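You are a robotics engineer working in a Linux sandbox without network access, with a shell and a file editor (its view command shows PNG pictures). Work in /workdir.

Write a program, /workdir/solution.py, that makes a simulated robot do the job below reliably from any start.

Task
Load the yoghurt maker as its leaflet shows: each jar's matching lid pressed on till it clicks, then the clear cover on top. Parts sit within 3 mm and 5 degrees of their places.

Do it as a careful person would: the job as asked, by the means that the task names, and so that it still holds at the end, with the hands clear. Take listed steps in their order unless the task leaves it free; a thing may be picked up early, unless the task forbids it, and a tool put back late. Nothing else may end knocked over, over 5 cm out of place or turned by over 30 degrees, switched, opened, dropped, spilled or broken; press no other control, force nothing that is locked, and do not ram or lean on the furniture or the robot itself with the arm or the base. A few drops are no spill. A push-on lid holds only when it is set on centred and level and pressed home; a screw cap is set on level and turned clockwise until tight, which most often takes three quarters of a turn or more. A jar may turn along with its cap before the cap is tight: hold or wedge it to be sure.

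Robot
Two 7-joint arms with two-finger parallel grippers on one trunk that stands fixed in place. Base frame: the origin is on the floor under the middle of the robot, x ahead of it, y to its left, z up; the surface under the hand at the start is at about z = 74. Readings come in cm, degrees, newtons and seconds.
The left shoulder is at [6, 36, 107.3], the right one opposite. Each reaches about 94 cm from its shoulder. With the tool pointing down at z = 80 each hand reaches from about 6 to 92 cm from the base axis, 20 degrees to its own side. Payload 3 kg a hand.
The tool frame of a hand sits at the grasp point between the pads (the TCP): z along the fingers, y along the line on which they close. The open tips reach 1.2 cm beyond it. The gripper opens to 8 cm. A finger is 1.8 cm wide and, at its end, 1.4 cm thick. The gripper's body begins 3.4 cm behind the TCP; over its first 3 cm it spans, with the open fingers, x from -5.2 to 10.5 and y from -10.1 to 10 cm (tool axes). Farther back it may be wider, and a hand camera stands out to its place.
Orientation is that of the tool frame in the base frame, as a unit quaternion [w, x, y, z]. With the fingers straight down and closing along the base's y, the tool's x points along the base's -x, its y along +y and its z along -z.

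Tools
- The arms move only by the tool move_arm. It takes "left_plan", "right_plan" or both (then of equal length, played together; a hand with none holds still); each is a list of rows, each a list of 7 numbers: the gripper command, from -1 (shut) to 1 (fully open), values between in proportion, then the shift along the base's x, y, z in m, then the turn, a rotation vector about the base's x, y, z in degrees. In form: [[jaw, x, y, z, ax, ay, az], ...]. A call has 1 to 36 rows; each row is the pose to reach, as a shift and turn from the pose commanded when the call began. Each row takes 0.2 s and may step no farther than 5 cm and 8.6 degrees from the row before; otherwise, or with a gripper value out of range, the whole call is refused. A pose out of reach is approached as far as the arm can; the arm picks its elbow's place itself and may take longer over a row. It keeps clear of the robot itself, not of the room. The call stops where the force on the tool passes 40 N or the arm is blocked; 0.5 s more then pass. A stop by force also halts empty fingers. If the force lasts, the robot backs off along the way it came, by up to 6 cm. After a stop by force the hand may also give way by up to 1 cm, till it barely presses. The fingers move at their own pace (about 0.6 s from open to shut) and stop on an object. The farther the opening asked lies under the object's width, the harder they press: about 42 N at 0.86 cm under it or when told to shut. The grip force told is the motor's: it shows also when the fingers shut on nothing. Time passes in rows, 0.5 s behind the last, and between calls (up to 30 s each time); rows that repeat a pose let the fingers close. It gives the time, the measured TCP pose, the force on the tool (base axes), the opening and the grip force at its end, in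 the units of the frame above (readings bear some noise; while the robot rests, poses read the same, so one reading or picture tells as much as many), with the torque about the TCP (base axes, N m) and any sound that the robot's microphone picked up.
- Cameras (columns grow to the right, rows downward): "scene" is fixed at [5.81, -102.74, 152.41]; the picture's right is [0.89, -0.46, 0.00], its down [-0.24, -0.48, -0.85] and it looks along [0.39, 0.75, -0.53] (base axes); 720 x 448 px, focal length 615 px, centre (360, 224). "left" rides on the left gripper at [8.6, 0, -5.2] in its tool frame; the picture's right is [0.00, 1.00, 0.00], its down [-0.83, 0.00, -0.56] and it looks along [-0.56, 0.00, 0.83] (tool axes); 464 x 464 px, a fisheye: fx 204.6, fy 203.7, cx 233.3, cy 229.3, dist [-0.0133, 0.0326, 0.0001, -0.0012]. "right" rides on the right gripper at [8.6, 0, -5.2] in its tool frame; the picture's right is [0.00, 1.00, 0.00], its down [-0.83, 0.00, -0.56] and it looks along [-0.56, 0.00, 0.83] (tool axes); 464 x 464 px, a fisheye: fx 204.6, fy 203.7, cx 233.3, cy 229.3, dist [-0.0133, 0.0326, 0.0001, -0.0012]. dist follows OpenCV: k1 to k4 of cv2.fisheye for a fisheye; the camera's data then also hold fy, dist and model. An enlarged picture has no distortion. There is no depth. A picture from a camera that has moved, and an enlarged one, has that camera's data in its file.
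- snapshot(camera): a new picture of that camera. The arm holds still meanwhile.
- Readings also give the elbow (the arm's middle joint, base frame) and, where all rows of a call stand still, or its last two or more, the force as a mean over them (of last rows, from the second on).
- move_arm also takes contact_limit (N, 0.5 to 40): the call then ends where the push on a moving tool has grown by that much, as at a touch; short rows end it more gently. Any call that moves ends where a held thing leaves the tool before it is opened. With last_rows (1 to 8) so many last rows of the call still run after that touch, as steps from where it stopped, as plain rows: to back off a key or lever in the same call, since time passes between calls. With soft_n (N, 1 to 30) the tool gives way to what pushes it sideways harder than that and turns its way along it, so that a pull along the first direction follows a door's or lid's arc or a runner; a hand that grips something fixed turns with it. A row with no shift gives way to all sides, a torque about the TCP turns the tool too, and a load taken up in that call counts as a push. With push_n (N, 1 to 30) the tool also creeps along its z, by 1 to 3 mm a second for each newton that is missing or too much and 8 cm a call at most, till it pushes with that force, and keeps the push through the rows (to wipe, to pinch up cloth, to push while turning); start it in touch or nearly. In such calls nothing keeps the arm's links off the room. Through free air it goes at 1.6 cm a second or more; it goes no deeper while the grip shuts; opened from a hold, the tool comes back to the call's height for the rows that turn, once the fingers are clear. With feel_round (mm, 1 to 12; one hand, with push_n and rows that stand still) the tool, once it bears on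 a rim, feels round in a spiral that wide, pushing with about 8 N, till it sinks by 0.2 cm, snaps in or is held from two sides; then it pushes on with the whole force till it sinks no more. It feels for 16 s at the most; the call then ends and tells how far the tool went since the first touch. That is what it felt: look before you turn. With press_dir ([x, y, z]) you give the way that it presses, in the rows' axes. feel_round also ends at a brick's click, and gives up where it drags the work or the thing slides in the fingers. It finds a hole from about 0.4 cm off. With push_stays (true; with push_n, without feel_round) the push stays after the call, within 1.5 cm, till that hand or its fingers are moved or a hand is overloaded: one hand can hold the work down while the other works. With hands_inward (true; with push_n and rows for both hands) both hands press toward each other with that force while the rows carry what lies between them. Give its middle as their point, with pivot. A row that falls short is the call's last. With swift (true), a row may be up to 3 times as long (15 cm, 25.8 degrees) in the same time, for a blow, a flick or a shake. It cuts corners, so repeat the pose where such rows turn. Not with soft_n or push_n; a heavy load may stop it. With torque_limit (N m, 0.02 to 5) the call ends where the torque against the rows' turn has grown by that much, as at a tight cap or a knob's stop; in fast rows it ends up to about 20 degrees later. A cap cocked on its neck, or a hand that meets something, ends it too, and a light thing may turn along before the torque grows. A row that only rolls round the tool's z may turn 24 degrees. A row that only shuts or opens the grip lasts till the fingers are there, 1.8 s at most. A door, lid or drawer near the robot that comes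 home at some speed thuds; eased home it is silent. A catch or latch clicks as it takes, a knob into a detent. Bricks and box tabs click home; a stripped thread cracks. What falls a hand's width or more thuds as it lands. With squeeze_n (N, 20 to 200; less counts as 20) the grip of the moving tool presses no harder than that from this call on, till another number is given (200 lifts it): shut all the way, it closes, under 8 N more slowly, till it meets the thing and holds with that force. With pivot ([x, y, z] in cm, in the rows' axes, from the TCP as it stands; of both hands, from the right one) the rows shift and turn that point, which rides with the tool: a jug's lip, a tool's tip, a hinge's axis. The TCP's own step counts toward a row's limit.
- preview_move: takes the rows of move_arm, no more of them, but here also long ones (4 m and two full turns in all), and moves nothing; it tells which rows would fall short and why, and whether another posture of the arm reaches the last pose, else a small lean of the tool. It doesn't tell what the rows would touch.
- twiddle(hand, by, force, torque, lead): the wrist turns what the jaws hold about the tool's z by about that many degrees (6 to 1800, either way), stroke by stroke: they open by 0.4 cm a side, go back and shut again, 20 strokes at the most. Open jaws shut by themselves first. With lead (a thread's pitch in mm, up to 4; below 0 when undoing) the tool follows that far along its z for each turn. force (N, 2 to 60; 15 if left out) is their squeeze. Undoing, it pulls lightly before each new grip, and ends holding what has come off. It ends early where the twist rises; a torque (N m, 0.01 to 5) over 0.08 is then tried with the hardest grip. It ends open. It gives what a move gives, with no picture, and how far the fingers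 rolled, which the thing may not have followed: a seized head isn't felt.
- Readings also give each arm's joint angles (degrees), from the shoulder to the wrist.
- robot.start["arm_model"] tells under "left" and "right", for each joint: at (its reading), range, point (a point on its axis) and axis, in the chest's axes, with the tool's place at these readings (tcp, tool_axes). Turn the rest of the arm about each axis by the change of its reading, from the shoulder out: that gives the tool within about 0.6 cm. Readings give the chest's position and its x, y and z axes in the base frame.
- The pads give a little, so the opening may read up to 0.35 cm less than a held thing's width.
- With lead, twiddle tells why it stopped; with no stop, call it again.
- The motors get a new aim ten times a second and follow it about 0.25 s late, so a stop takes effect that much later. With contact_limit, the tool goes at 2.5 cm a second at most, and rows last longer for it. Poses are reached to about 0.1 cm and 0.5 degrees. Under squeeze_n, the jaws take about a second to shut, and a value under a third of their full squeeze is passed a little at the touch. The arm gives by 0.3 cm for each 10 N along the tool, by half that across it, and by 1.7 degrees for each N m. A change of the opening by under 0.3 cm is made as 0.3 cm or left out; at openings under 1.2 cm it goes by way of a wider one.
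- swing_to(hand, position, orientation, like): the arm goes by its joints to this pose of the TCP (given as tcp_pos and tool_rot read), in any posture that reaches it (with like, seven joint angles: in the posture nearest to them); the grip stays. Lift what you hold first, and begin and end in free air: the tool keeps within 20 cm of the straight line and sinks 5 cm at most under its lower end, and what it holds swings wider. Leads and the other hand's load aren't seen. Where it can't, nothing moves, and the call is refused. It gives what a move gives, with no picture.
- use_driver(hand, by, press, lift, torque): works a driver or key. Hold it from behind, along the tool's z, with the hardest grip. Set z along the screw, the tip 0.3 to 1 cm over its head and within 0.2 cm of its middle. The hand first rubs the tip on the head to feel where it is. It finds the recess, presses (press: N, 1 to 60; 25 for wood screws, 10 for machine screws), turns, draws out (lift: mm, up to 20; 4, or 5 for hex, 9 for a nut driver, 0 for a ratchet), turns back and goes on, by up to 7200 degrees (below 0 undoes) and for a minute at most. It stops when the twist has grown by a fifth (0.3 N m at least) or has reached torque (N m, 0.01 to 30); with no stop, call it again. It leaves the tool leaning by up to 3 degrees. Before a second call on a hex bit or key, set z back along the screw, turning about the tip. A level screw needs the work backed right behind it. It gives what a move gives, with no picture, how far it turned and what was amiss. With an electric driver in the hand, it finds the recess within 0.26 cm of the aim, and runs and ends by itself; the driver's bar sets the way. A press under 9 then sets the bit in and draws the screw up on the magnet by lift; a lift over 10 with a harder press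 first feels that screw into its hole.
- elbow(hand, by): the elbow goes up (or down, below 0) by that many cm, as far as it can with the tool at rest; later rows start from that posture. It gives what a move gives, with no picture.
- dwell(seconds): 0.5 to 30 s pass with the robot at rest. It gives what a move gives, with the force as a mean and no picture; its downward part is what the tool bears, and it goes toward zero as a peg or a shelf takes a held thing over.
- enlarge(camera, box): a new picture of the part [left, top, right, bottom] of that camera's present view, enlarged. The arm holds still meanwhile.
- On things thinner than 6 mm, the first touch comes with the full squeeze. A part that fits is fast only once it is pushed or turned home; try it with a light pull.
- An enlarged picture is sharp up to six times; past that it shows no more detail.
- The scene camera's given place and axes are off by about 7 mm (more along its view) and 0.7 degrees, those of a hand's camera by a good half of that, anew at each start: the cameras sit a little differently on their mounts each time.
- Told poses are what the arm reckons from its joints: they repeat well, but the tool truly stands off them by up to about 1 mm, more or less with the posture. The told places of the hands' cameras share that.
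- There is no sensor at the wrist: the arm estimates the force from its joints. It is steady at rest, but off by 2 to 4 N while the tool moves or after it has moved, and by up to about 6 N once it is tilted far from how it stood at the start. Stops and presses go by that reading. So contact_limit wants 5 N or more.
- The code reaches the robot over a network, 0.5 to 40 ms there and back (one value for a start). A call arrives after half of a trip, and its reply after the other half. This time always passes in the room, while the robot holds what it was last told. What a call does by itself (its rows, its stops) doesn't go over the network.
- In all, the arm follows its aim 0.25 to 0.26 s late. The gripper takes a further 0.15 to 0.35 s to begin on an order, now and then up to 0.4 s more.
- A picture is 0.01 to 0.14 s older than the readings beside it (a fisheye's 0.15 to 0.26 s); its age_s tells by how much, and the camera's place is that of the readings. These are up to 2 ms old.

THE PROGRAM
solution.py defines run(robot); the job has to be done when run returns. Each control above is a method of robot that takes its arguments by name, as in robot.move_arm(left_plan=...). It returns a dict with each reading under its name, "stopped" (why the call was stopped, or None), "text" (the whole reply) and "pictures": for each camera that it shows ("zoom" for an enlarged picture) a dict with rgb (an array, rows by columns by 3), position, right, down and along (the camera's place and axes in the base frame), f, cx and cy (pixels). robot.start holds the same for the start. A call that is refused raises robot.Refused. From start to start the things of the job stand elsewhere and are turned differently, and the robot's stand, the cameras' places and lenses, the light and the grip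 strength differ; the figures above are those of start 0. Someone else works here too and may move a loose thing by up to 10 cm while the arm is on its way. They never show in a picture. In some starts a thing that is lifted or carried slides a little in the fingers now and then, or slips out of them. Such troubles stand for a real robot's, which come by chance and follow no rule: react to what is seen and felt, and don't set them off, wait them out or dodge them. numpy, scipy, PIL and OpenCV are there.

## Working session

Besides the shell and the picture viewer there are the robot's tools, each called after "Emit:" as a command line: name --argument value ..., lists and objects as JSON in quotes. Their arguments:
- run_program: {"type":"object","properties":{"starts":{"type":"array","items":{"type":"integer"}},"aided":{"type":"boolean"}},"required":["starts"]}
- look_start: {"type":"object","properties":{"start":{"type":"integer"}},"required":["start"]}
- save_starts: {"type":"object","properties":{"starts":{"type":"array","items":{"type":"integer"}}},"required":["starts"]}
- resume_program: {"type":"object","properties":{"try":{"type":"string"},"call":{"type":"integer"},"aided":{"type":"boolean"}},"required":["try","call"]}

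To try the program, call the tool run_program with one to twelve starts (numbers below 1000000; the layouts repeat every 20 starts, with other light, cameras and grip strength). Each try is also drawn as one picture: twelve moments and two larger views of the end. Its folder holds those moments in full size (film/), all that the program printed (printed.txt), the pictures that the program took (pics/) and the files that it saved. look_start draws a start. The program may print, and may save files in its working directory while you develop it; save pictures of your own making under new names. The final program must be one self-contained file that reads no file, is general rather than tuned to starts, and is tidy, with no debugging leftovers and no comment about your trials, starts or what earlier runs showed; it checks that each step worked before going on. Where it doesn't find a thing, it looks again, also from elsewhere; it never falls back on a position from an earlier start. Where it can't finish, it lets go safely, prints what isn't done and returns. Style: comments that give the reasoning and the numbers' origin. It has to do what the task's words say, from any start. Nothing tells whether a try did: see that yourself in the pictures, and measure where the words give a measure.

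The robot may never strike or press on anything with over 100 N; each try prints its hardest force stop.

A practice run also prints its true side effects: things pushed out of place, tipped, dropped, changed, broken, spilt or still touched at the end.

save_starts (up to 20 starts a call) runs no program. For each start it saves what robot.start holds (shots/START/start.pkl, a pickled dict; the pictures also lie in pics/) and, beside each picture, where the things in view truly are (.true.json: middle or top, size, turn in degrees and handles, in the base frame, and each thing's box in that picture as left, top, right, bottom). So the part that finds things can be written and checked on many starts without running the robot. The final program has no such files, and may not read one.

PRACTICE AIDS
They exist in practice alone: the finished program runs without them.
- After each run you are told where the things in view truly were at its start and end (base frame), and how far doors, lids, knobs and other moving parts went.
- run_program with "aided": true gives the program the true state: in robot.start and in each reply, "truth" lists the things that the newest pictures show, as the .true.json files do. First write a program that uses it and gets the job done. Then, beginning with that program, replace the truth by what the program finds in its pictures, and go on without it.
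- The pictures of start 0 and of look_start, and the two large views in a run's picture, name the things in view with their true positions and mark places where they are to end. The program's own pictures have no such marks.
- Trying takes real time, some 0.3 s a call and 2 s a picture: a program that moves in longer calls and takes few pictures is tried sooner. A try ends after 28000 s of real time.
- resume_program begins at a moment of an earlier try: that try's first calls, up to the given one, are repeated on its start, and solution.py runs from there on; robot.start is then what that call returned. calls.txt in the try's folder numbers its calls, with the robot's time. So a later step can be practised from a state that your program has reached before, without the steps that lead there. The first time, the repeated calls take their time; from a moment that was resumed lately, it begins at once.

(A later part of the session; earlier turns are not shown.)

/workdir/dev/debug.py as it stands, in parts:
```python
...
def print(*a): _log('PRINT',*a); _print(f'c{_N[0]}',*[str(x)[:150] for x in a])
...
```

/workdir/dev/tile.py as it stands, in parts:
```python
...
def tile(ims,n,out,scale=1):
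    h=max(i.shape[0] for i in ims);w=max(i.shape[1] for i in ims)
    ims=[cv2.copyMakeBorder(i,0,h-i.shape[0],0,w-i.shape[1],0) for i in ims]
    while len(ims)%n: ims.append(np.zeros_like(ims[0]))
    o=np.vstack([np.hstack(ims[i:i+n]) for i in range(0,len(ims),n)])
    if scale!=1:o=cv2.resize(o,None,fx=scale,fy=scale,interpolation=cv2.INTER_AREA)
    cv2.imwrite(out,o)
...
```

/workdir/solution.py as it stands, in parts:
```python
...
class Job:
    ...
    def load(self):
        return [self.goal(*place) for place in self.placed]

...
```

```bash
cd /workdir && cat src/70_plan.py src/80_handle.py
```

```text
# ---------------------------------------------------------------- planning grips

TIP, FINGER_HALF = 1.2, 0.9                         # as given
# At these heights of the TCP a held part passes 3 cm over the lidded jars.
CARRY_Z = {kind: TABLE_Z + BOARD + z for kind, z in (("jar", 16.0), ("lid", 14.0), ("cover", 18.7))}
REGRIP_COST = 12.0


def aloft(part):
    """Whether a part is in or on something other than the board or the table."""
    return part.middle[2] > TABLE_Z + BOARD + max(MIDDLE[part.kind], WIDTH[part.kind] / 2) + 1.2


def endwise(part, rot):
    """Whether the jaws close along the part's axis at these orientations of the tool."""
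    return np.abs(rot[..., 1] @ part.axis) > 0.7


def width_of(part, rot):
    return np.where(endwise(part, rot), 2 * MIDDLE[part.kind], WIDTH[part.kind])


def opening_for(part, rot):
    """The fingers pass a part at 0.65 cm a side, or at 0.4 cm among the jars in the maker."""
    return width_of(part, rot) + (0.8 if aloft(part) and part.kind != "cover" else 1.3)


def hand_shape(openings):
    """Points on the fingers for each opening, and on the body, its side box and the camera (tool's frame)."""
    finger = np.vstack([grid([-FINGER_HALF, 0, FINGER_HALF], [0, 1.4], [TIP]), grid([-1, 1], [0, 1.9], [-1.0]),
                        grid([-1, 1], [2.7], [-2.6])]) + openings[:, None, None] * [0, 0.5, 0]
    camera = [(x, y, z) for x, z in ((5.0, -7.0), (7.6, -5.9), (9.6, -4.5), (11.0, -6.5)) for y in (-1.3, 1.3)]
    body = np.vstack([grid([-2.1, 0, 2.1], np.linspace(-10.1, 10.1, 13), [-3.4]),
                      grid([-3.2, 3.2], np.linspace(-10.1, 10.1, 9), [-6.4, -10.0]),
                      grid([-2.8, -5.2], [-1.5, 1.5], [-5.3, -9.0]), camera])
    return np.hstack([finger, finger * [1, -1, 1]]), body


def fingertip(rot):
    """The place on the fingers' ends (tool's frame) that is lowest at this orientation."""
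    return np.array([-FINGER_HALF * np.clip(2 * rot[2, 0] * np.sign(-rot[2, 2]), -1, 1), 0, TIP])


def grip(kind, tilt, shallow=False):
    """The tool's pose in a part's frame, gripping across it, tilted about the closing line."""
    rot = pointing(0, tilt)
    cos, sin = -rot[2, 2], abs(rot[2, 0])
    if kind == "jar":
        # Near the end that faces the hand, and no deeper than leaves 0.5 cm to the hand's body.
        # In a shallow grip, for want of room, the fingertips pass its axis by just 0.5 cm.
        up = 1.1 * np.clip(2.5 * cos, -1, 1)
        back = max(shallow * (TIP - 0.5), (JAR_H / 2 - abs(up)) * abs(cos) + JAR_R * sin - 2.9)
        return (JAR_H / 2 + up) * UP - back * rot[:, 2], rot
    # Lid and knob are low: the fingers' lowest edge stays 0.3 cm over what they stand on.
    tip = fingertip(rot)
    z = 0.3 + (FINGER_HALF - abs(tip[0])) * sin
    z = COVER_H + z if kind == "cover" else z if cos > 0 else LID_H - z
    return z * UP - rot @ tip, rot


def raised(pos, kind):
    return np.where(UP > 0, np.maximum(CARRY_Z[kind], pos + 3), pos)


def crowding(room, least, ample):
    return np.where(room < least, np.inf, 3 * np.maximum((ample - room) / (ample - least), 0) ** 2)


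def likeness(tool, pos, rot):
    """1 for poses straight over or under the tool's, fading within 5 cm and 30 degrees."""
    aside = np.linalg.norm((pos - tool.pos)[:, :2], axis=1)
    return np.exp(-(aside / 5) ** 2 - (np.linalg.norm(rotvec(rot @ tool.rot.T), axis=1) / 30) ** 2)


class Grips:
    """All the ways to have a hand on a part at one place, rated for each arm.

    `cost` is indexed by arm, by hold (what stays the same while the part is carried)
    and by spin (what a round part leaves free at each place)."""

    def __init__(self, part, arms, others, aimed):
        self.part, spins = part, np.array([about_z(a) for a in range(0, 360, 10)])
        if part.kind == "cover":
            frame, tilts = part.rot, range(-40, 41, 5)
        else:
            frame, tilts = upright_to(part.axis) @ about_z(heading(part.axis)), range(-180, 180, 5)
        local = [grip(part.kind, tilt) for tilt in tilts]
        if part.kind == "jar":      # makeshifts: shallow, or by rim and foot if it has rolled up to something
            local += [grip(part.kind, tilt, shallow=True) for tilt in tilts]
            local += [([JAR_R - 0.9, 0, JAR_H / 2], turn([a, 0, 0]) @ pointing(0, -90)) for a in (-90, 90)]
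        shape = (-1, 1) if part.kind == "cover" else (-1, len(spins))
        self.pos = np.array([part.pos + frame @ spins @ pos for pos, _ in local]).reshape(*shape, 3)
        self.rot = np.array([frame @ spins @ rot for _, rot in local]).reshape(*shape, 3, 3)
        self.cost = np.full((len(arms), *self.pos.shape[:2]), np.inf)
        # The hand comes straight down, so its closing line has to be about level.
        usable = (self.rot[..., 2, 2] < -0.48) & (np.abs(self.rot[..., 2, 1]) < 0.2)
        pos, rot = self.pos[usable], self.rot[usable]
        cost = 8 * (1 + rot[:, 2, 2]) + 100 * rot[:, 2, 1] ** 2 + 3 * endwise(part, rot)
        if aimed:           # the part hides its place from a camera that is right over it
            cost += crowding(np.linalg.norm((rot @ CAMERA)[:, :2], axis=1), 0 if part.kind == "cover" else 6, 8.4)
        fingers, body = (pos[:, None] + p @ rot.transpose(0, 2, 1) for p in hand_shape(opening_for(part, rot)))
        cost += crowding(distance(part, body).min(1), 0.2, 0.3)
        for thing in others:
            if distance(thing, part.middle) < 16:
                cost += crowding(distance(thing, fingers).min(1), 0.1, 0.3 if thing.kind == "board" else 0.8)
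                cost += crowding(distance(thing, body).min(1), 0.4, 1.8)
        for i, arm in enumerate(arms):
            wrist, stretch, roll = arm.posture(pos, rot)
            stretch = np.maximum(stretch, arm.posture(raised(pos, part.kind), rot)[1])
            joints = np.stack([wrist, pos - arm.wrist_back * rot[..., 2]])      # housings, 6.5 cm in radius
            # Far across the chest, the arm has to swing its elbow out round the robot's own head.
            across = np.degrees(np.arctan2(arm.sign * (arm.shoulder[1] - wrist[:, 1]), wrist[:, 0] - arm.shoulder[0]))
            self.cost[i, usable] = (
                cost + (roll / 110) ** 2 + crowding(MOST_ROLL - np.abs(roll - arm.mid_roll), 12, 30)
                + (np.maximum(across - 50, 0) / 8) ** 2
                + crowding(arm.bend(wrist, rot) - LEAST_BEND, 10, 40)
                + sum(5 * likeness(mishap, pos, rot) for mishap in arm.mishaps)
                + crowding(FULL_STRETCH - stretch, 0, 4.5) + crowding(stretch, 24, 34)
                + crowding(np.linalg.norm((pos - arms[1 - i].parking)[:, :2], axis=1), 15, 24)
                + crowding(np.min([distance(t, joints) for t in others], (0, 1)), 7.5, 10))
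        if part.kind == "jar":
            self.cost[:, len(tilts):] += 2.5        # the makeshifts

    def pose(self, arm, hold):
        spin = self.cost[arm, hold].argmin()
        return self.pos[hold, spin], self.rot[hold, spin]


@dataclass(eq=False)
class Carry:
    """One arm takes `part` at the tool pose `pick` and leaves it as `goal` at the pose `put`."""
    arm: Arm
    part: Thing
    goal: Thing
    pick: tuple
    put: tuple
    cost: float

    def waypoints(self):
        over_pick, over_put = ((raised(pos, self.part.kind), rot) for pos, rot in (self.pick, self.put))
        return [over_pick, self.pick, over_pick, over_put, self.put]


def plan_carries(part, goal, stops, arms, others):
    """The first carries of the cheapest ways to the goal, the best one first.

    Where no single hold serves at both ends, as for a tipped jar or a part that only
    the other arm reaches, the way leads over up to three of the `stops`."""
    places = [Grips(t, arms, others, t is goal) for t in [part, goal] + stops]
    holds = np.array([p.cost.min(2) for p in places])
    hop = (holds[:, None] + holds).min((2, 3)) + REGRIP_COST
    onward = np.where(np.arange(len(places)) == 1, 0.0, np.inf)
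    for _ in range(3):
        onward[2:] = (hop + onward).min(1)[2:]
    total = holds[0] + holds + onward[:, None, None]
    carries = []
    for best in np.argsort(total, axis=None)[:25]:
        place, i, hold = np.unravel_index(best, total.shape)
        if np.isinf(total[place, i, hold]):
            break
        carries.append(Carry(arms[i], part, places[place].part, places[0].pose(i, hold),
                             places[place].pose(i, hold), total[place, i, hold]))
    return carries


def free_stops(part, board, others):
    """Poses in which the part could wait at a few roomy spots on the board: standing and,
    if it is tipped that far now, lying in eight directions or upside down."""
    ways = [(0, 0, MIDDLE[part.kind]), (0, 180, MIDDLE[part.kind])]
    ways += [(yaw, 90, WIDTH[part.kind] / 2) for yaw in range(0, 360, 45)]
    spots = on_ground(board.at(area(0 * UP, np.subtract(BOARD_HALF, 6), 1.5)), board)
    room = np.min([distance(t, spots + 0.5 * UP) for t in others if t is not board], 0)
    worth = np.where(room > 4.5, np.minimum(room, 11) - np.abs(spots[:, 1]) / 10 - spots[:, 0] / 10, -np.inf)
    stops = []
    for _ in range(3):
        if np.isinf(worth.max()):
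            break
        spot = spots[worth.argmax()]
        worth[np.linalg.norm(spots - spot, axis=1) < 12] = -np.inf
        for yaw, lean, height in ways:
            rot = about_z(yaw) @ turn([0, lean, 0])
            if lean < part.lean + 50:
                stops.append(replace(part, pos=spot + height * UP - MIDDLE[part.kind] * rot[:, 2], rot=rot))
    return stops


# ---------------------------------------------------------------- handling one part

SEATING = 12.0      # enough to slide a part down a chamfer


def glance(arm, part, span=13):
    """A picture of the part from where the hand is; the cover fills a whole one."""
    return [arm.look() if part.kind == "cover" else arm.look(part.middle, span)]


def views_of(arm, part, yaw, over=None):
    """Two pictures of the part, from 12 cm apart near the point `over`. That is as a rule
    right over the part and 20 cm up; 25 cm to take in the cover."""
    if over is None:
        height = max(TABLE_Z + BOARD + (25 if part.kind == "cover" else 20), part.middle[2] + 13)
        over = np.append(part.middle[:2], height)
    views, outward = [], np.cos(np.radians(yaw - heading(over - arm.shoulder)))
    for side in (-1, 1):
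        eye, rot = over + about_z(yaw) @ [-8, 6 * side, 0], pointing(yaw)
        short = arm.posture(eye - rot @ CAMERA, rot)[1] - EASY_STRETCH
        arm.aim_camera(eye, yaw, outward * np.clip(3 * short, 0, 20))   # leaning out by 3 degrees gains 1 cm
        views += glance(arm, part, 18)
    return views


def fit_closely(part, views, board, others):
    """The part's pose from close-ups. It scores zero if they don't show its colour there."""
    if not any(coloured(part.colour or "blue", part.middle[None], [view])[0] for view in views):
        return replace(part, score=0.0)
    level = about_z(heading(part.rot[:, 0]))
    standing = fit_standing(replace(part, pos=on_ground(part.middle, board), rot=level), views, 0.25)
    free = refine(part, views, 0.2, 3)
    if part.kind != "cover" and (standing.score < SURE or part.lean > 5):
        near = part.middle + grid(*[[-1.1, 0, 1.1]] * 3)
        free = best_of([free, replace(hunt(part.kind, near, views, board, others), colour=part.colour)], -np.inf)
    # A free fit always gains a little, but is less sure than one that stands on the known level.
    seen = standing if standing.score > free.score - 0.08 else free
    return right_side_up(seen, views) if part.kind == "lid" else seen


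class Hold:
    """A part in the fingers. `held` is its pose in the tool's frame."""

    def __init__(self, arm, part):
        self.arm, self.part, self.taken_at = arm, part, arm.tool
        held = arm.tool.inverse().carry(part)
        self.held = replace(held, pos=held.pos - held.middle * [0, 1, 0])       # the jaws centre it

    @property
    def now(self):
        return self.arm.tool.carry(self.held)

    def firm(self):
        return abs(self.arm.gap - width_of(self.now, self.arm.rot) + 0.1) < 0.45    # the pads give a little

    def check(self):
        if not self.firm():
            raise Setback(f"the {self.part.name} isn't in the fingers")

    def measure(self):
        """See how the part sits in the fingers; it may have slid or swivelled between the pads."""
        self.check()
        guess, tool, seen = self.now, self.arm.tool, None
        views = glance(self.arm, guess, 10)
        for doubt in (0.1, 0.3, 0.8):       # a large slide is believed only if it fits clearly better
            fit = refine(guess, views, [doubt, 0.12, doubt], [1.5, 15 * doubt, 1.5], tool.rot, rounds=14)
            if fit.score > (seen.score + 0.03 if seen else SEEN):
                seen = fit
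            if fit.score > SURE and doubt > 0.1:
                break
        if seen is None:
            raise Setback(f"it doesn't show how the {self.part.name} sits in the fingers")
        self.held = tool.inverse().carry(seen)

    def tool_for(self, goal):
        """The tool's pose that brings the part to the goal, turning as little as it can."""
        axis, rot = self.now.axis, self.arm.rot
        if self.part.kind == "cover":
            rot = goal.rot @ self.held.rot.T
        elif angle_between(axis, goal.axis) > 1.5:      # less is within the fit's scatter
            rot = turn(unit(np.cross(axis, goal.axis)) * angle_between(axis, goal.axis)) @ rot
        return goal.pos - rot @ self.held.pos, rot

    def lower(self, goal, above):
        """Let the part down from `above` its goal until it touches."""
        pos, rot = self.tool_for(goal)
        self.arm.move(raised(pos, self.part.kind), rot)
        self.arm.sink(pos + above * UP, rot)
        if not self.arm.creep(-(above + 1.5) * UP, 0.15, SEATING)["stopped"]:
            raise Setback(f"nothing bears the {self.part.name} where it should")
        self.check()

    def feel_in(self):
        """Search in a small spiral under a light push, for a part that has stopped on an edge."""
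        self.arm.follow([(self.arm.pos, self.arm.rot)] * 2, push_n=9, feel_round=3, press_dir=[0, 0, -1])
        self.check()

    def is_down(self, goal, margin):
        """Whether the part is as low as its goal. If it seems not, it may only have slid down the pads."""
        if self.now.pos[2] > goal.pos[2] + margin:
            self.measure()
        return self.now.pos[2] <= goal.pos[2] + margin

    def put_back(self):
        pos = self.taken_at.pos
        with suppress(Setback):
            self.arm.move(raised(self.arm.pos, self.part.kind))
            self.arm.move(raised(pos, self.part.kind), self.taken_at.rot)
        if self.firm():
            self.arm.creep((pos[2] - self.arm.pos[2] - 1.5) * UP, 0.3, TOUCH)

    def release(self):
        self.arm.set_jaw(opening_for(self.now, self.arm.rot))
        if self.now.lean > 40:      # it may roll; let it come to rest between the fingers
            self.arm.robot.dwell(seconds=3)
        self.arm.move(raised(self.arm.pos, self.part.kind))


def take(carry):
    """Come down round the part and grip it."""
    arm, part, (pos, rot) = carry.arm, carry.part, carry.pick
    arm.jaw = opening_for(part, rot)
    arm.move(raised(pos, part.kind), rot)
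    above = {"jar": 5.0, "lid": 2.5, "cover": 3.0}[part.kind]       # the fingertips are still over the part
    arm.sink(pos + above * UP, rot)
    # Someone else works here too, so make sure of the part before the fingers pass beside it.
    seen = fit_standing(part, glance(arm, part), 0.15)
    if seen.score < SEEN or np.linalg.norm(seen.pos - part.pos) > 0.45:
        raise Setback(f"the {part.name} isn't where it was")
    arm.creep(pos - arm.pos, 0.35, TOUCH)
    if arm.pos[2] > pos[2] + 0.4:
        raise Setback(f"the hand met something on its way down to the {part.name}")
    arm.set_jaw(0)
    return Hold(arm, part)


def press(arm, lid):
    """Press the lid's middle with the shut fingertips. Returns whether it clicked."""
    pos, clicks = lid.at(LID_H * UP) - arm.rot @ fingertip(arm.rot), arm.clicks
    arm.set_jaw(0)
    for force in (28, 38):      # a click takes up to about 25 N
        arm.move(pos + 0.6 * UP)
        arm.creep(-3.0 * UP, 0.1, force)
        if arm.clicks > clicks:
            return True
    return False
```

```bash
cd /workdir && cat src/90_job.py
```

```text
# ---------------------------------------------------------------- the job

# Camera stations of the left hand (the right one mirrors them): the place from the
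# maker's foot, yaw and tilt. Together they show all of the board from three sides.
OVERVIEW = [((-24, 22, 30), 20, -12), ((-12, 32, 33), 0, -12), ((-1, 24, 29), -40, -5),
            ((-11, 11, 33), 0, -12), ((-19, 2, 30), 0, 20)]
ELSEWHERE = [((-30, 6, 26), 0, -15), ((-20, 36, 24), -30, -10), ((-4, 34, 24), -20, 5), ((2, 10, 26), 20, 10)]
# Widely different yaws part a camera's own errors from the maker's place.
ROUND_MAKER = [((-6, 13, 25), -70, -10), ((-6, 0, 30), 0, -12), ((-9, -10, 27), 60, 0)]
PATIENCE = 20       # so many steps in a row may pass without one more part in its place


class Job:
    def __init__(self, robot):
        self.robot = robot
        readings = dict(robot.start)
        self.arms = [Arm(robot, side, readings) for side in HANDS]
        self.maker = self.board = self.leaflet = None
        self.colours = None         # for each well, from the leaflet
        self.loose = []             # the parts that are not in their places
        self.placed = set()         # (kind, well); the cover counts as well 0's
        self.clicked = set()        # wells
        self.hold = None

    # ---- what belongs where

    def goal(self, kind, well):
        if kind == "cover":
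            return Thing(kind, self.maker.at(DECK * UP), self.maker.rot)
        return Thing(kind, well_floor(self.maker, well) + (kind == "lid") * LID_SEAT * UP, np.eye(3),
                     self.colours[well])

    def open_places(self):
        """In the leaflet's order: all jars, all lids, the cover."""
        return [place for place in [*product(("jar", "lid"), range(6)), ("cover", 0)] if place not in self.placed]

    def load(self):
        return [self.goal(*place) for place in self.placed]

    def things(self, *but):
        return [t for t in [self.board, self.maker, self.leaflet] + self.load() + self.loose if t not in but]

    def missing(self):
        wanted = Counter((kind, self.goal(kind, well).colour) for kind, well in self.open_places())
        return list((wanted - Counter((part.kind, part.colour) for part in self.loose)).elements())

    # ---- looking

    def use(self, arm):
        for other in self.arms:
            if other is not arm:
                other.park()

    def tour(self, stations, middle, span=None):
        views = []
        for arm in self.arms:
            self.use(arm)
            for (x, y, z), yaw, tilt in stations:
                arm.aim_camera(middle + [x, arm.sign * y, z], arm.sign * yaw, tilt)
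                views.append(arm.look(middle + DECK * UP, span) if span else arm.look())
        return views

    def refit_maker(self, maker, views, **options):
        empty = [well for well in range(6) if ("jar", well) not in self.placed]
        parts = [t for t in self.load() + self.loose + ([self.hold.now] if self.hold else []) if t.kind != "cover"]
        return fit_maker(maker, views, empty, parts, **options)

    def get_bearings(self):
        """Find the maker, calibrate the hands' cameras on it, read the leaflet and find the parts."""
        first = [arm.first_view for arm in self.arms] + [View(self.robot.start["pictures"]["scene"], Calibration())]
        rough, views = find_maker(first), []
        ahead = np.array([self.arms[0].shoulder[0] + 55, 0, TABLE_Z])       # the middle of the arms' reach
        for stations in (OVERVIEW, ELSEWHERE):
            views += self.tour(stations, rough.pos if rough else ahead)
            rough = find_maker(views)
            if rough is None:
                continue
            close = self.tour(ROUND_MAKER, rough.pos, 28)
            mounts = [arm.calibration.mount for arm in self.arms]
            maker = fit_maker(rough, views + close, mounts=mounts, reaches=FROM_AFAR)
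            self.maker = face_label(maker, views + close) if maker.score > 0.4 else None
            if self.maker is None:
                continue
            learn_casts(self.maker, close)
            self.board, self.leaflet = find_board(self.maker, views), find_leaflet(self.maker, views)
            self.colours = self.board and self.leaflet and read_leaflet(self.leaflet, views)
            if self.colours:
                self.take_stock(views)
                return
        raise Setback("the yoghurt maker, its board or its leaflet isn't found")

    def in_place(self, place, views):
        """The jar or lid as it is seen in its place, or None."""
        goal, least = self.goal(*place), SEEN
        seen = fit_standing(replace(self.goal("jar", place[1]), kind="seated jar"), views, 0.2)
        if goal.kind == "lid":      # an open jar looks a little like one, so it has to fit better
            least, seen = max(least, seen.score), fit_standing(goal, views, 0.2)
        return seen if seen.score > least and np.linalg.norm(seen.pos - goal.pos) < 0.6 else None

    def is_placed(self, place, views):
        """Whether the place holds its part: one that was put there, or one that fell home."""
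        goal = self.goal(*place)
        top = goal.at((YOGHURT_H if goal.kind == "jar" else LID_H) * UP + grid([0, -1.4, 1.4], [0, -1.4, 1.4], [0]))
        if goal.kind == "jar" and place in self.placed:     # it may be hidden; it is gone only if the maker shows
            return np.mean([shows("blue", view.tint(top)) & view.sees(top) for view in views]) < 0.25
        if goal.kind == "lid" and place[1] in self.clicked:
            return True
        return self.in_place(place, views) and coloured(goal.colour, top, views)[0]

    def inspect(self, guess):
        """Close-ups tell a part from clutter. They are taken from high over the board,
        since tall things may stand beside it."""
        arm = min(self.arms, key=lambda arm: np.linalg.norm(arm.shoulder - guess.pos))
        self.use(arm)
        over = self.board.at([*np.clip(self.board.local(guess.middle)[:2], np.negative(BOARD_HALF), BOARD_HALF), 28])
        return fit_closely(guess, views_of(arm, guess, 0, over), self.board, self.things(self.board, guess))

    def take_stock(self, views):
        """Find all loose parts anew; for what is missing, look from elsewhere too."""
        self.loose = []
        for share in (CLEAR_SHARE, LEAST_SHARE):
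            if share == LEAST_SHARE:
                views = views + self.tour(ELSEWHERE, self.maker.pos)
            if ("cover", "") in self.missing():
                self.loose += filter(None, [find_cover(self.maker, self.board, views)])
            wanted = [(kind, colour) for kind, colour in self.missing() if kind != "cover"]
            self.loose += find_parts(wanted, self.things(self.board), self.board, views, self.inspect, share)
            if not self.missing():
                break

    def survey(self):
        """After a surprise nothing is taken for granted, not even the maker's place."""
        views, rough, self.loose = self.tour(OVERVIEW, self.maker.pos), self.maker, []
        for _ in range(2):
            close = self.tour(ROUND_MAKER[1:], rough.pos, 30)
            maker = self.refit_maker(rough, close, reaches=FROM_AFAR)
            if maker.score > 0.4:
                break
            rough = find_maker(views) or rough
            if rough.rot[:, 0] @ self.maker.rot[:, 0] < 0:
                rough = replace(rough, rot=about_z(180) @ rough.rot)
        else:
            raise Setback("the yoghurt maker isn't found")
        self.maker = maker
        self.placed = {place for place in product(("jar", "lid"), range(6)) if self.is_placed(place, close)}
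        self.take_stock(views + close)

    # ---- moving parts

    def plan(self, part, place, arms):
        """The first carries toward the place, the best one first; `arms` are preferred."""
        others, goal = self.things(part), self.goal(*place)
        if any(distance(t, goal.middle) < JAR_R for t in self.loose if t is not part):
            return []
        carries = plan_carries(part, goal, [], self.arms, others)
        awkward = not carries or carries[0].cost > REGRIP_COST
        if awkward and part.kind == "cover":    # it fits the other way round too
            carries += plan_carries(part, replace(goal, rot=about_z(180) @ goal.rot), [], self.arms, others)
        elif awkward:
            carries = plan_carries(part, goal, free_stops(part, self.board, others), self.arms, others)
        return sorted(carries, key=lambda c: c.cost + 3 * (c.arm not in arms))

    def confirmed(self, carries):
        """The first of the carries that the robot itself says it can make: from where the arm is
        or, since a wide turn far out may overstretch it, from its parking place."""
        for parked, carry in product((False, True), carries):
            self.use(None if parked else carry.arm)
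            if carry.arm.can_pass(carry.waypoints()):
                return carry
        for carry in carries[:1]:
            carry.arm.mishaps += [Thing("tool", *carry.pick), Thing("tool", *carry.put)]
        raise Setback("no part that is due can be gripped and brought to its place")

    def options(self):
        """Cost, place and carries for each part that is due and can be gripped. What fell on the maker
        comes first, and a lid that could roll away. Then the far wells do, as a hand that leans out to
        them needs the room over the near ones. A part that would be carried over others waits for them."""
        places, options = self.open_places(), []
        for place, part in product(places, self.loose):
            goal = self.goal(*place)
            if place[0] == places[0][0] and part.name == goal.name:
                track = np.linspace(part.middle, np.where(UP > 0, part.middle, goal.pos), 30)
                under = sum(distance(t, track).min() < JAR_R for t in self.loose if t is not part)
                urgent = aloft(part) or (part.kind == "lid" and abs(part.lean - 90) < 50)
                carries = self.plan(part, place, self.arms)
                if carries:
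                    options.append((carries[0].cost + 4 * under - 1.5 * goal.pos[0] - 60 * urgent, place, carries))
        return options

    def choose(self):
        """The next place to fill, and the carry that starts on it."""
        options, due = self.options(), self.open_places()[0][0]
        if not options:     # from afar, a part may only seem to be wedged in
            looked = [self.inspect(part) if part.kind == due else part for part in self.loose]
            self.loose = [part for part in looked if part.kind != due or part.score > SEEN]
            options = self.options()
        if not options:
            raise Setback(f"no {due} that is due was found where it can be gripped")
        _, place, carries = min(options, key=lambda option: option[0])
        return place, self.confirmed(carries)

    def aim(self, place, goal):
        """The goal as the carrying hand's own camera sees it, so that its errors cancel."""
        kind, well = place
        arm = self.hold.arm
        if kind == "lid":
            seen = self.in_place(("jar", well), [arm.look(goal.pos, 11)])
            shift = seen and seen.pos - well_floor(self.maker, well)
        else:
            views = [arm.look(goal.pos, 15) if kind == "jar" else arm.look()]
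            seen = best_of([self.refit_maker(self.maker, views, reaches=NEARBY)], 0.25)
            shift = seen and seen.at(self.maker.local(goal.pos)) - goal.pos
        if not seen or np.linalg.norm(shift) > 0.6:
            raise Setback(f"the place for the {goal.name} isn't where it was")
        self.maker = replace(self.maker, pos=self.maker.pos + shift)
        return replace(goal, pos=goal.pos + shift)

    def seat(self, place, goal):
        """Set the held part into its place. It meets an edge, if any, this high over it:"""
        edge = {"jar": DECK - WELL_FLOOR, "lid": JAR_H - LID_SEAT, "cover": MAKER_H - DECK}[goal.kind]
        hold = self.hold
        for attempt in range(3):
            hold.measure()
            goal = self.aim(place, goal)
            hold.lower(goal, edge + 0.9)
            if attempt and not hold.is_down(goal, 0.3 * edge):      # not at first, as it drags the maker
                hold.feel_in()
            if hold.is_down(goal, 0.3 * edge):
                return
            hold.arm.move(raised(hold.arm.pos, goal.kind))
        raise Setback(f"the {goal.name} doesn't go home")

    def let_go(self):
        hold, self.hold = self.hold, None
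        hold.release()

    def bring(self):
        """Move one part: into its place, or to a stop on the way there."""
        place, carry = self.choose()
        part = fit_closely(carry.part, views_of(carry.arm, carry.part, yaw_of(carry.pick[1])),
                           self.board, self.things(self.board, carry.part))
        if part.score < SEEN:
            raise Setback(f"the {part.name} isn't where it was")
        self.loose[self.loose.index(carry.part)] = part
        carries = self.plan(part, place, [carry.arm])
        if not carries:     # as it really lies, it has to wait for more room
            return
        carry = self.confirmed(carries)
        arm, goal, clicks = carry.arm, carry.goal, carry.arm.clicks
        self.hold = take(carry)
        self.hold.check()
        self.loose.remove(part)
        for pose in carry.waypoints()[2:4]:
            arm.move(*pose)
        if np.linalg.norm(goal.pos - self.goal(*place).pos) > 1:
            self.hold.measure()
            self.hold.lower(goal, 1.5)
            self.let_go()
            self.loose.append(goal)
            return
        try:
            self.seat(place, goal)
        finally:
            if goal.kind == "lid" and arm.clicks > clicks:      # an easy lid clicks as it is set on
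                self.clicked.add(place[1])
        self.let_go()
        if goal.kind == "cover":
            self.check_cover(arm)
        elif self.in_place(place, glance(arm, goal)):
            self.placed.add(place)
        else:
            raise Setback(f"the {goal.name} isn't seen in its place")

    def check_cover(self, arm):
        """Measure the cover against the maker. If one side rides on the rim, the knob stands
        0.35 cm too high; then the cover is loose again, to be set on anew."""
        views = views_of(arm, self.goal("cover", 0), yaw_of(arm.rot))
        self.maker = best_of([self.refit_maker(self.maker, views)], 0.25) or self.maker
        goal = self.goal("cover", 0)
        seen = best_of([refine(goal, views, doubt, 10 * doubt, rounds=14) for doubt in (0.08, 0.2)], SEEN)
        if not seen:
            raise Setback("the cover isn't seen in its place")
        off = seen.middle - goal.middle
        if off[2] < 0.14 and np.linalg.norm(off) < 0.35 and seen.lean < 2:
            self.placed.add(("cover", 0))
        else:
            self.loose.append(seen)

    def press_home(self, well):
        """Press a lid till it clicks. One that won't, or sits askew, is loose again, to be set on anew."""
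        place, lid = ("lid", well), self.goal("lid", well)
        self.placed.remove(place)
        nearest = min(self.arms, key=lambda arm: np.linalg.norm(arm.pos - lid.pos))
        carry = self.confirmed(self.plan(lid, place, [nearest]))
        carry.arm.move(*carry.waypoints()[0])
        seen = self.in_place(place, glance(carry.arm, lid))
        if seen and press(carry.arm, seen):
            self.placed.add(place)
            self.clicked.add(well)
        else:
            self.loose.append(lid)
        carry.arm.move(*carry.waypoints()[0])

    def make_safe(self):
        """Put back what is still held, and lift both hands clear."""
        if self.hold is not None:
            if self.hold.firm():
                self.hold.put_back()
            self.let_go()
        for arm in self.arms:
            if arm.pos[2] < CARRY_Z["cover"] - 0.5:
                arm.move(raised(arm.pos, "cover"))

    def work(self):
        surprised, most, patience = False, 0, PATIENCE
        while ("cover", 0) not in self.placed and patience:
            unclicked = [well for kind, well in self.placed if kind == "lid" and well not in self.clicked]
            try:
                if surprised or not self.colours:
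                    self.make_safe()
                    self.survey() if self.colours else self.get_bearings()
                    surprised = False
                elif unclicked:
                    self.press_home(unclicked[0])
                else:
                    self.bring()
            except (Setback, self.robot.Refused, ValueError) as why:    # the last: a fit had nothing to go on
                print(f"Looking again: {why}")
                surprised = True
                for arm in self.arms:       # so that the next attempt takes another grip
                    arm.mishaps.append(arm.tool)
            patience = PATIENCE if len(self.placed) > most else patience - 1
            most = max(most, len(self.placed))

    def report(self):
        if not self.colours:
            return "Nothing is done: the yoghurt maker, its board or its leaflet wasn't found."
        undone = [f"the {self.goal(*place).name} isn't in its place" for place in self.open_places()]
        undone += [f"a {self.colours[well]} lid hasn't clicked" for kind, well in self.placed
                   if kind == "lid" and well not in self.clicked]
        return "Not done: " + "; ".join(undone) if undone else "Done: six jars, six clicked lids and the cover."


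def run(robot):
    job = Job(robot)
    job.work()
    with suppress(Setback, robot.Refused):
        job.make_safe()
        job.use(None)
    print(job.report())
```

```bash
cd /workdir && sed -n 168,203p runs/030_start618/calls.txt | tr '\n' ';'; echo; ls runs/030_start618/pics | grep png | sort -n | awk -F_ '$1>=165 && $1<=280' | tr '\n' ' '; ls dev
```

```text
168 238.0 s move_arm;169 238.0 s enlarge;170 241.6 s move_arm;171 243.4 s move_arm;172 245.1 s move_arm;173 247.9 s move_arm;174 247.9 s enlarge;175 248.1 s enlarge;176 249.2 s move_arm;177 252.5 s move_arm;178 253.7 s move_arm;179 258.8 s move_arm;180 260.4 s move_arm;181 262.1 s move_arm;182 262.1 s enlarge;183 263.4 s preview_move;184 263.4 s preview_move;185 265.3 s move_arm;186 265.3 s enlarge;187 265.4 s preview_move;188 267.3 s move_arm;189 267.3 s enlarge;190 267.6 s preview_move;191 269.4 s move_arm;192 272.7 s move_arm;193 273.8 s move_arm;194 273.9 s enlarge;195 277.4 s move_arm;196 279.5 s move_arm;197 281.2 s move_arm;198 283.4 s move_arm;199 285.1 s move_arm;200 286.4 s move_arm;201 286.4 s preview_move;202 288.4 s move_arm;203 290.3 s move_arm;
167_zoom.png 173_zoom.png 174_zoom.png 182_zoom.png 188_zoom.png 191_zoom.png 196_zoom.png 202_zoom.png 203_zoom.png 211_zoom.png 215_zoom.png 218_zoom.png 224_zoom.png 235_left.png 238_left.png 242_left.png 245_left.png 248_left.png 258_right.png 262_right.png 266_right.png 270_right.png 273_right.png a.png
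b.png
base.py
build.sh
cal.pkl
cal2.pkl
cal4.pkl
cal4b.pkl
cases.py
debug.py
dr.py
drops.py
e1.py
e2.py
e3.py
e4.py
e5.py
e50.py
e51.py
e52.py
e6.py
e7.py
ed.py
endg.py
fitmaker.py
left_0.png
left_12.png
left_18.png
left_6.png
lg
lib.py
lidlib.py
lids.pkl
m.py
m2.py
o0.txt
o1.txt
odd.pkl
probe2.py
probe_survey.py
right_0.png
right_12.png
right_18.png
right_6.png
scene_0.png
scene_12.png
scene_16.png
scene_4.png
scene_8.png
shift.py
show.py
sol_019.py
src_019
src_023
src_026
src_028
st.py
syn.py
t1.py
t10.py
t11.py
t12.py
t13.py
t14.py
t15.py
t16.py
t17.py
t18.py
t19.py
t2.py
t20.py
t21.py
t22.py
t23.py
t24.py
t25.py
t26.py
t27.py
t28.py
t29.py
t3.py
t30.py
t31.py
t32.py
t33.py
t34.py
t4.py
t40.py
t41.py
t42.py
t43.py
t44.py
t45.py
t46.py
t47.py
t48.py
t49.py
t5.py
t50.py
t51.py
t52.py
t53.py
t54.py
t55.py
t56.py
t57.py
t58.py
t59.py
t6.py
t60.py
t61.py
t62.py
t63.py
t7.py
t8.py
t9.py
tile.py
v.py
vis.py
```

View /workdir/runs/030_start618/film/04_391s.png

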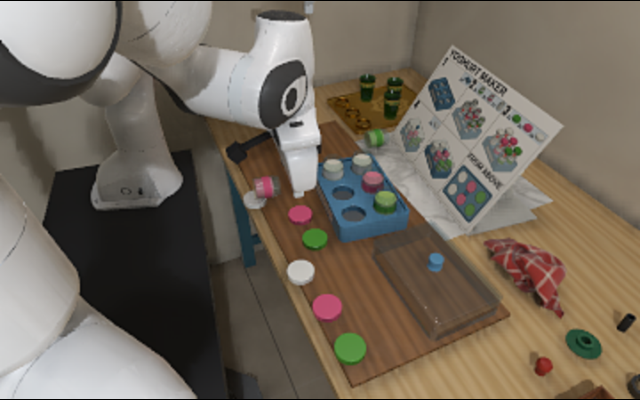

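```bash
cd /workdir && cat dev/tile.py; cat dev/build.sh; ls runs/030_start618/pics | grep png | sort -n | awk -F_ '$1>=211 && $1<=440' | tr '\n' ' '; cat dev/debug.py | head -80
```

```text
import pickle,cv2,numpy as np,sys
def tile(ims,n,out,scale=1):
    h=max(i.shape[0] for i in ims);w=max(i.shape[1] for i in ims)
    ims=[cv2.copyMakeBorder(i,0,h-i.shape[0],0,w-i.shape[1],0) for i in ims]
    while len(ims)%n: ims.append(np.zeros_like(ims[0]))
    o=np.vstack([np.hstack(ims[i:i+n]) for i in range(0,len(ims),n)])
    if scale!=1:o=cv2.resize(o,None,fx=scale,fy=scale,interpolation=cv2.INTER_AREA)
    cv2.imwrite(out,o)
if __name__=='__main__':
    P=pickle.load(open(sys.argv[1],'rb')); idx=eval(sys.argv[2])
    tile([P[i]['rgb'][:,:,::-1].copy() for i in idx],int(sys.argv[3]),sys.argv[4],float(sys.argv[5]) if len(sys.argv)>5 else 1)
#!/bin/sh
# usage: dev/build.sh [final]   (default: with logging wrapper; extra python lines may follow in $EXTRA)
cd /workdir
if [ "$1" = final ]; then cat src/*.py > solution.py; else cat src/*.py dev/debug.py > solution.py; echo "$EXTRA" >> solution.py; fi
python3 -B -c "import solution" && wc -l solution.py
211_zoom.png 215_zoom.png 218_zoom.png 224_zoom.png 235_left.png 238_left.png 242_left.png 245_left.png 248_left.png 258_right.png 262_right.png 266_right.png 270_right.png 273_right.png 283_zoom.png 288_zoom.png 296_zoom.png 299_zoom.png 304_zoom.png 307_zoom.png 310_zoom.png 314_zoom.png 317_zoom.png 320_zoom.png 324_zoom.png 327_zoom.png 337_left.png 342_left.png 346_left.png 349_left.png 360_right.png 364_right.png 367_right.png 370_right.png 376_zoom.png 379_zoom.png 382_zoom.png 385_zoom.png 389_zoom.png 392_zoom.png 395_zoom.png 398_zoom.png 408_zoom.png 412_zoom.png 417_zoom.png 422_zoom.png 424_zoom.png 431_zoom.png 438_zoom.png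 

# ======================= development logging (not part of the final program)
import pickle as _pk, time as _tm, traceback as _tb
np.set_printoptions(precision=2, suppress=True, linewidth=200)
_P=[]; _L=[]; _N=[0]; _S={}
def _f(x):
    if isinstance(x,Thing): return f"<{x.name} {x.pos} lean {x.lean:.1f} yaw {heading(x.rot[:,0]):.1f} s{x.score:.2f}>"
    if isinstance(x,Carry):
        e=lambda r:(Rotation.from_matrix(r@DOWN).as_euler('ZYX',degrees=True)*[1,-1,1]).round()
        return f"<carry {x.arm.side} {x.part.name} {x.pick[0]} {e(x.pick[1])} -> {x.put[0]} {e(x.put[1])} c{x.cost:.1f}>"
    if isinstance(x,Hold): return f"<hold {_f(x.held)} gap {x.arm.gap} F{x.arm.readings[x.arm.side+'_gripper_force']}>"
    if isinstance(x,(list,tuple)): return '['+', '.join(_f(y) for y in x if not isinstance(y,View))+']'
    if isinstance(x,float): return f'{x:.2f}'
    return str(x)
def _log(*a): _L.append(f"c{_N[0]} p{len(_P)} t{_S.get('t',0):.0f} "+' '.join(_f(x) for x in a))
def _spy(owner,name,extra=None):
    fn=owner[name] if isinstance(owner,dict) else getattr(owner,name)
    def w(*a,**k):
        r=fn(*a,**k); _log(name,r,*(extra(*a,**k) if extra else ())); return r
    owner.__setitem__(name,w) if isinstance(owner,dict) else setattr(owner,name,w)
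_g=globals()
for _n in ('fit_closely','take','press','fit_maker','find_board','find_leaflet','read_leaflet','hunt','find_cover'):
    if _n in _g: _spy(_g,_n)
for _n in ('confirmed','aim'): _spy(Job,_n)
_spy(Job,'inspect',lambda s,g:['from',g])
_spy(Job,'take_stock',lambda s,*a:[s.loose,'missing',s.missing()])
_spy(Hold,'measure',lambda s:[s.held,s.now,s.arm.gap])
_ut=Arm.untwist
def _unt(s):
    q,p=s.readings[s.side+'_joint angles'],s.pos; _ut(s)
    if abs(q[2])>12: _log('  untwist',s.side,np.round(q),np.round(s.readings[s.side+'_joint angles']),s.pos-p)
Arm.untwist=_unt
for _n in('lower','feel_in'): _spy(Hold,_n,lambda s,*a,**k:[s.now,s.arm.pos,s.arm.gap])
_fs=fit_standing
def fit_standing(t,views,sh):
    r=_fs(t,views,sh)
    if len(views)<=2: _log('  standing',r)
    return r
_rf=refine
def refine(t,views,*a,**k):
    r=_rf(t,views,*a,**k)
    if t.kind=='cover' and len(views)<=2: _log('  refine',r,r.middle)
    return r
_look=Arm.look
def _lk(s,*a,**k):
    v=_look(s,*a,**k); p={k:x for k,x in v.pic.items() if k!='rgb'}
    p['jpg']=cv2.imencode('.jpg',v.pic['rgb'][...,::-1],[cv2.IMWRITE_JPEG_QUALITY,96,cv2.IMWRITE_JPEG_SAMPLING_FACTOR,cv2.IMWRITE_JPEG_SAMPLING_FACTOR_444])[1]
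    _P.append(dict(pic=p,tool=v.tool,gap=v.gap,hand=s.side,tag=f'c{_N[0]}',tcp=s.pos)); return v
Arm.look=_lk
_print=print
def print(*a): _log('PRINT',*a); _print(f'c{_N[0]}',*[str(x)[:150] for x in a])
class _Robot:
    def __init__(s,r): s._r=r; s.start=r.start; s.Refused=r.Refused
    def __getattr__(s,n):
        def call(**k):
            r=getattr(s._r,n)(**k); _N[0]+=1; _S['t']=r.get('time_s',_S.get('t',0)); _S['elbow']=max(_S.get('elbow',0),r.get('left_elbow',[0,0])[1])
            if r.get('left_elbow',[0,0])[1]>40 and n!='preview_move' and ('left_plan' in k or k.get('hand')=='left'): _log('  elbow',n,r['left_elbow'],np.round(r['left_joint angles']),np.round(r['left_tcp_pos']))
            if r.get('stopped') or 'heard' in r['text'] or 'feel_round' in k or 'short' in r['text']:
                _log('  reply',n,(r.get('stopped') or '')[:90],[x[:200] for x in r['text'].split('\n') if any(w in x for w in('heard','felt','feel','short','first touch'))])
            for t in r.get('truth') or []:
                key=(t['name'],tuple(t.get('centre',())),t.get('tilt'))
                if key not in _S and any(w in t['name'] for w in('jar','cover','yoghurt maker')): _S[key]=1; _log('  TRUTH',t['name'],t.get('centre'),t.get('yaw'),t.get('tilt'))
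            return r
        return call
_run=run; _ji=Job.__init__
def _jinit(s,r): _ji(s,r); _S['job']=s
Job.__init__=_jinit
def run(robot):
    try: _run(_Robot(robot))
    except Exception: _log(_tb.format_exc()); _print(_tb.format_exc()[-700:])
    finally:
        j=_S['job']; _log('cpu',_tm.process_time(),'elbow',_S['elbow'])
        open('log.txt','w').write('\n'.join(_L)+'\n'); _pk.dump(_P[:280],open('pics.pkl','wb'))
        _pk.dump(({a.side:(a.calibration.mount,a.calibration.cast) for a in j.arms},[(t.kind,t.pos,t.rot) for t in(j.maker,j.board,j.leaflet) if t]),open('cal.pkl','wb'))
```

```bash
cd /workdir && cat > dev/tp.py <<'E'
import sys,cv2,glob
sys.path.insert(0,'dev')
from tile import tile
d=sys.argv[1]; ims=[]
for n in sys.argv[2].split(','):
    f=glob.glob(f'{d}/pics/{int(n):03d}_*.png')[0]; im=cv2.resize(cv2.imread(f),(320,320),interpolation=cv2.INTER_AREA)
    cv2.putText(im,n,(4,18),0,0.6,(0,255,255),2); ims.append(im)
tile(ims,int(sys.argv[3]),'dev/a.png')
E
python3 dev/tp.py runs/030_start618 224,235,296,304,314,324,327,337,376,385,398,408,412,417,422,424 4; sed -n 278,400p runs/030_start618/calls.txt | grep -v preview | tr '\n' ';' | sed 's/move_arm/m/g'
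```

```text
278 391.2 s enlarge;280 402.5 s m;281 402.5 s enlarge;283 404.5 s m;284 404.5 s enlarge;286 415.7 s m;287 415.8 s enlarge;289 417.7 s m;290 417.7 s enlarge;292 433.1 s m;293 435.0 s m;294 437.0 s m;295 438.2 s swing_to;297 440.4 s m;298 442.5 s m;299 442.5 s snapshot;300 443.9 s swing_to;302 445.8 s m;303 447.7 s m;304 447.8 s snapshot;305 449.4 s swing_to;307 451.7 s m;308 451.7 s snapshot;310 454.3 s m;311 454.3 s snapshot;313 456.3 s m;314 458.2 s m;315 459.7 s swing_to;317 461.8 s m;318 463.9 s m;319 465.6 s swing_to;320 467.7 s m;321 467.7 s snapshot;323 469.7 s m;324 471.6 s m;325 471.6 s snapshot;327 474.0 s m;328 474.0 s snapshot;330 476.5 s m;331 476.6 s snapshot;332 493.6 s swing_to;334 495.7 s m;335 497.8 s m;336 497.9 s enlarge;338 499.8 s m;339 499.8 s enlarge;341 516.8 s m;342 516.8 s enlarge;344 518.7 s m;345 518.8 s enlarge;347 534.7 s m;348 534.8 s enlarge;350 536.7 s m;351 536.7 s enlarge;353 553.8 s m;354 553.8 s enlarge;356 555.7 s m;357 555.8 s enlarge;359 559.1 s m;360 561.0 s m;361 563.0 s m;364 565.3 s m;365 567.7 s m;366 567.7 s enlarge;367 569.2 s swing_to;369 571.1 s m;370 571.1 s enlarge;372 574.6 s m;373 578.2 s m;374 579.3 s m;375 579.3 s enlarge;376 582.9 s m;377 584.4 s m;378 586.4 s m;379 592.6 s m;380 592.6 s enlarge;381 592.8 s enlarge;382 593.9 s m;383 597.3 s m;384 598.4 s m;385 603.2 s m;386 604.6 s m;387 606.3 s m;388 606.3 s enlarge;390 607.9 s swing_to;392 609.8 s m;393 612.3 s swing_to;394 614.2 s m;395 614.2 s enlarge;397 616.0 s m;398 616.0 s enlarge;400 618.8 s m;
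```

View /workdir/dev/a.png

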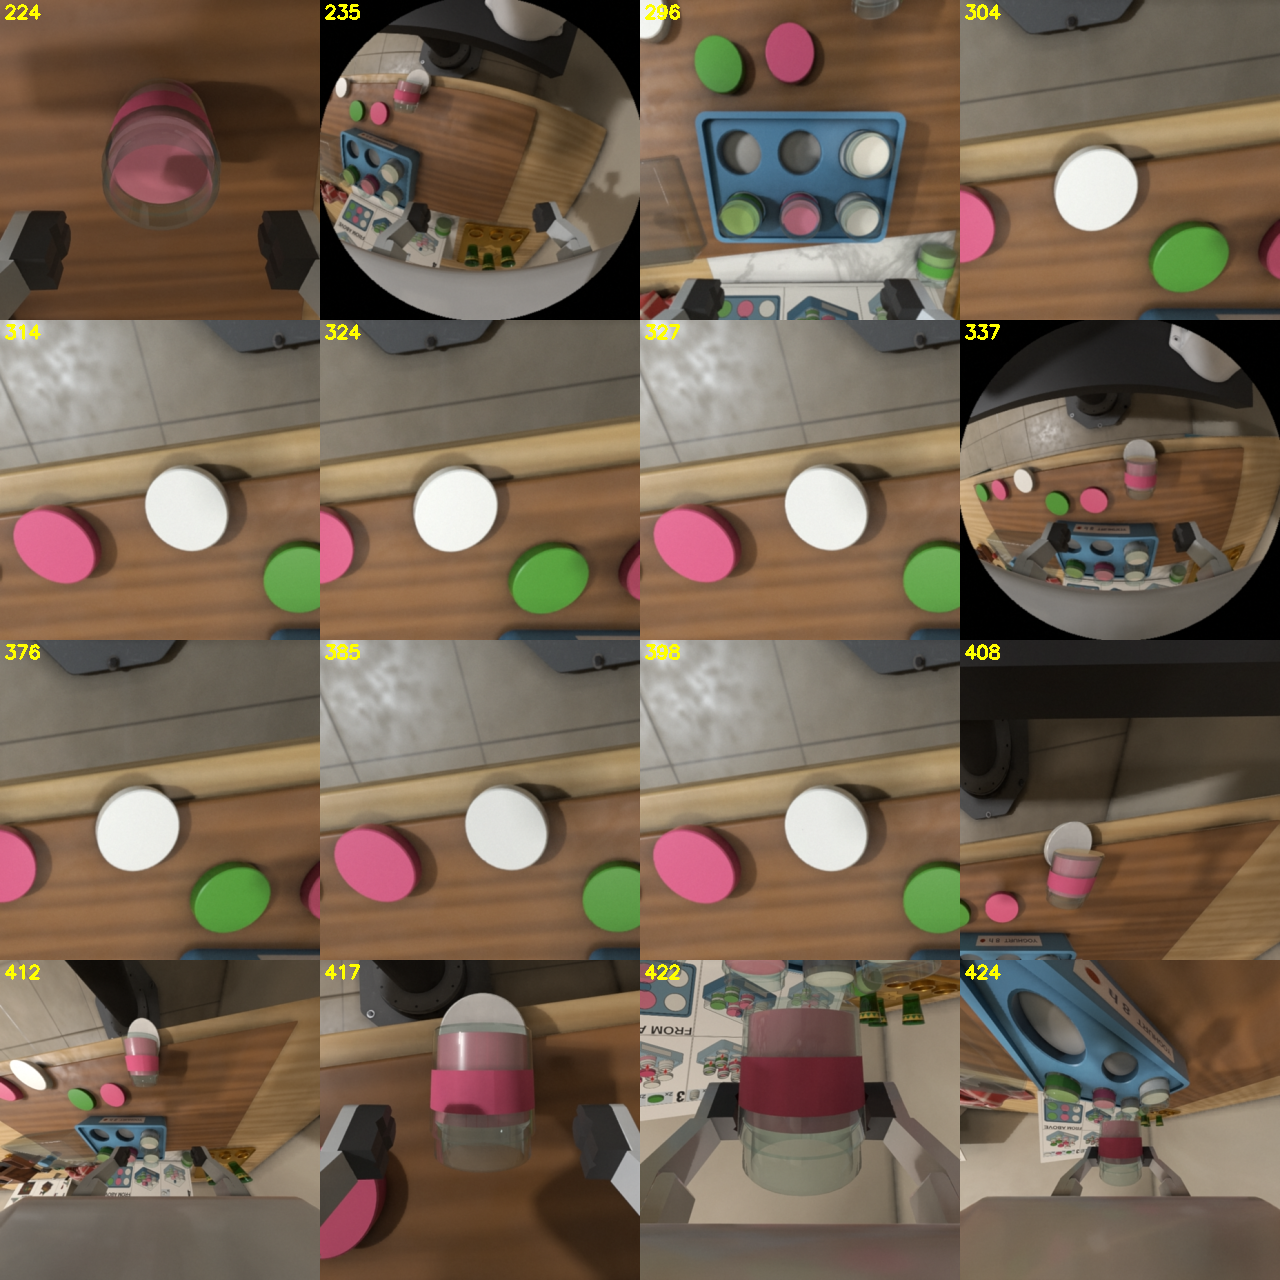

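```bash
cd /workdir && L=$(ls runs/030_start618/pics | grep png | sort -n | awk -F_ '$1>=417 && $1<=560 {print $1+0}' | head -20 | paste -sd,); echo $L; python3 dev/tp.py runs/030_start618 $L 5; python3 - <<'E'
import json,glob,numpy as np,os
for f in sorted(glob.glob('runs/030_start618/pics/*.json'),key=lambda f:int(os.path.basename(f).split('_')[0])):
    n=int(os.path.basename(f).split('_')[0])
    if not 405<=n<=800: continue
    c=json.load(open(f)); c=c.get('camera',c) if isinstance(c.get('camera'),dict) else c
    try:
        d=np.array([28,23,75])-c['position']; z=d@c['along']
        u,v=c['f']*(d@c['right'])/z+c['cx'],c['f']*(d@c['down'])/z+c['cy']
        if z>0 and 0<u<2*c['cx'] and 0<v<2*c['cy']: print(os.path.basename(f),round(u),round(v))
    except KeyError as e: print(list(c)); break
E
md5sum solution.py runs/030_start618/solution.py runs/029_start600/solution.py; ls /workdir
```

```text
417,422,424,431,438,441,447,452,463,466,472,477,478,485,500,503,508,513,514,522
412_zoom.json 233 105
417_zoom.json 294 69
503_zoom.json 772 178
681_left.json 153 91
684_left.json 66 31
691_left.json 232 20
714_right.json 408 19
757_zoom.json 242 261
764_zoom.json 188 313
774_zoom.json 371 223
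781_zoom.json 208 288
787_left.json 282 177
793_left.json 32 209
52741dce900ad70dba2fdafca3372386  solution.py
52741dce900ad70dba2fdafca3372386  runs/030_start618/solution.py
52741dce900ad70dba2fdafca3372386  runs/029_start600/solution.py
dev
pics
runs
shots
solution.py
src
start0
```

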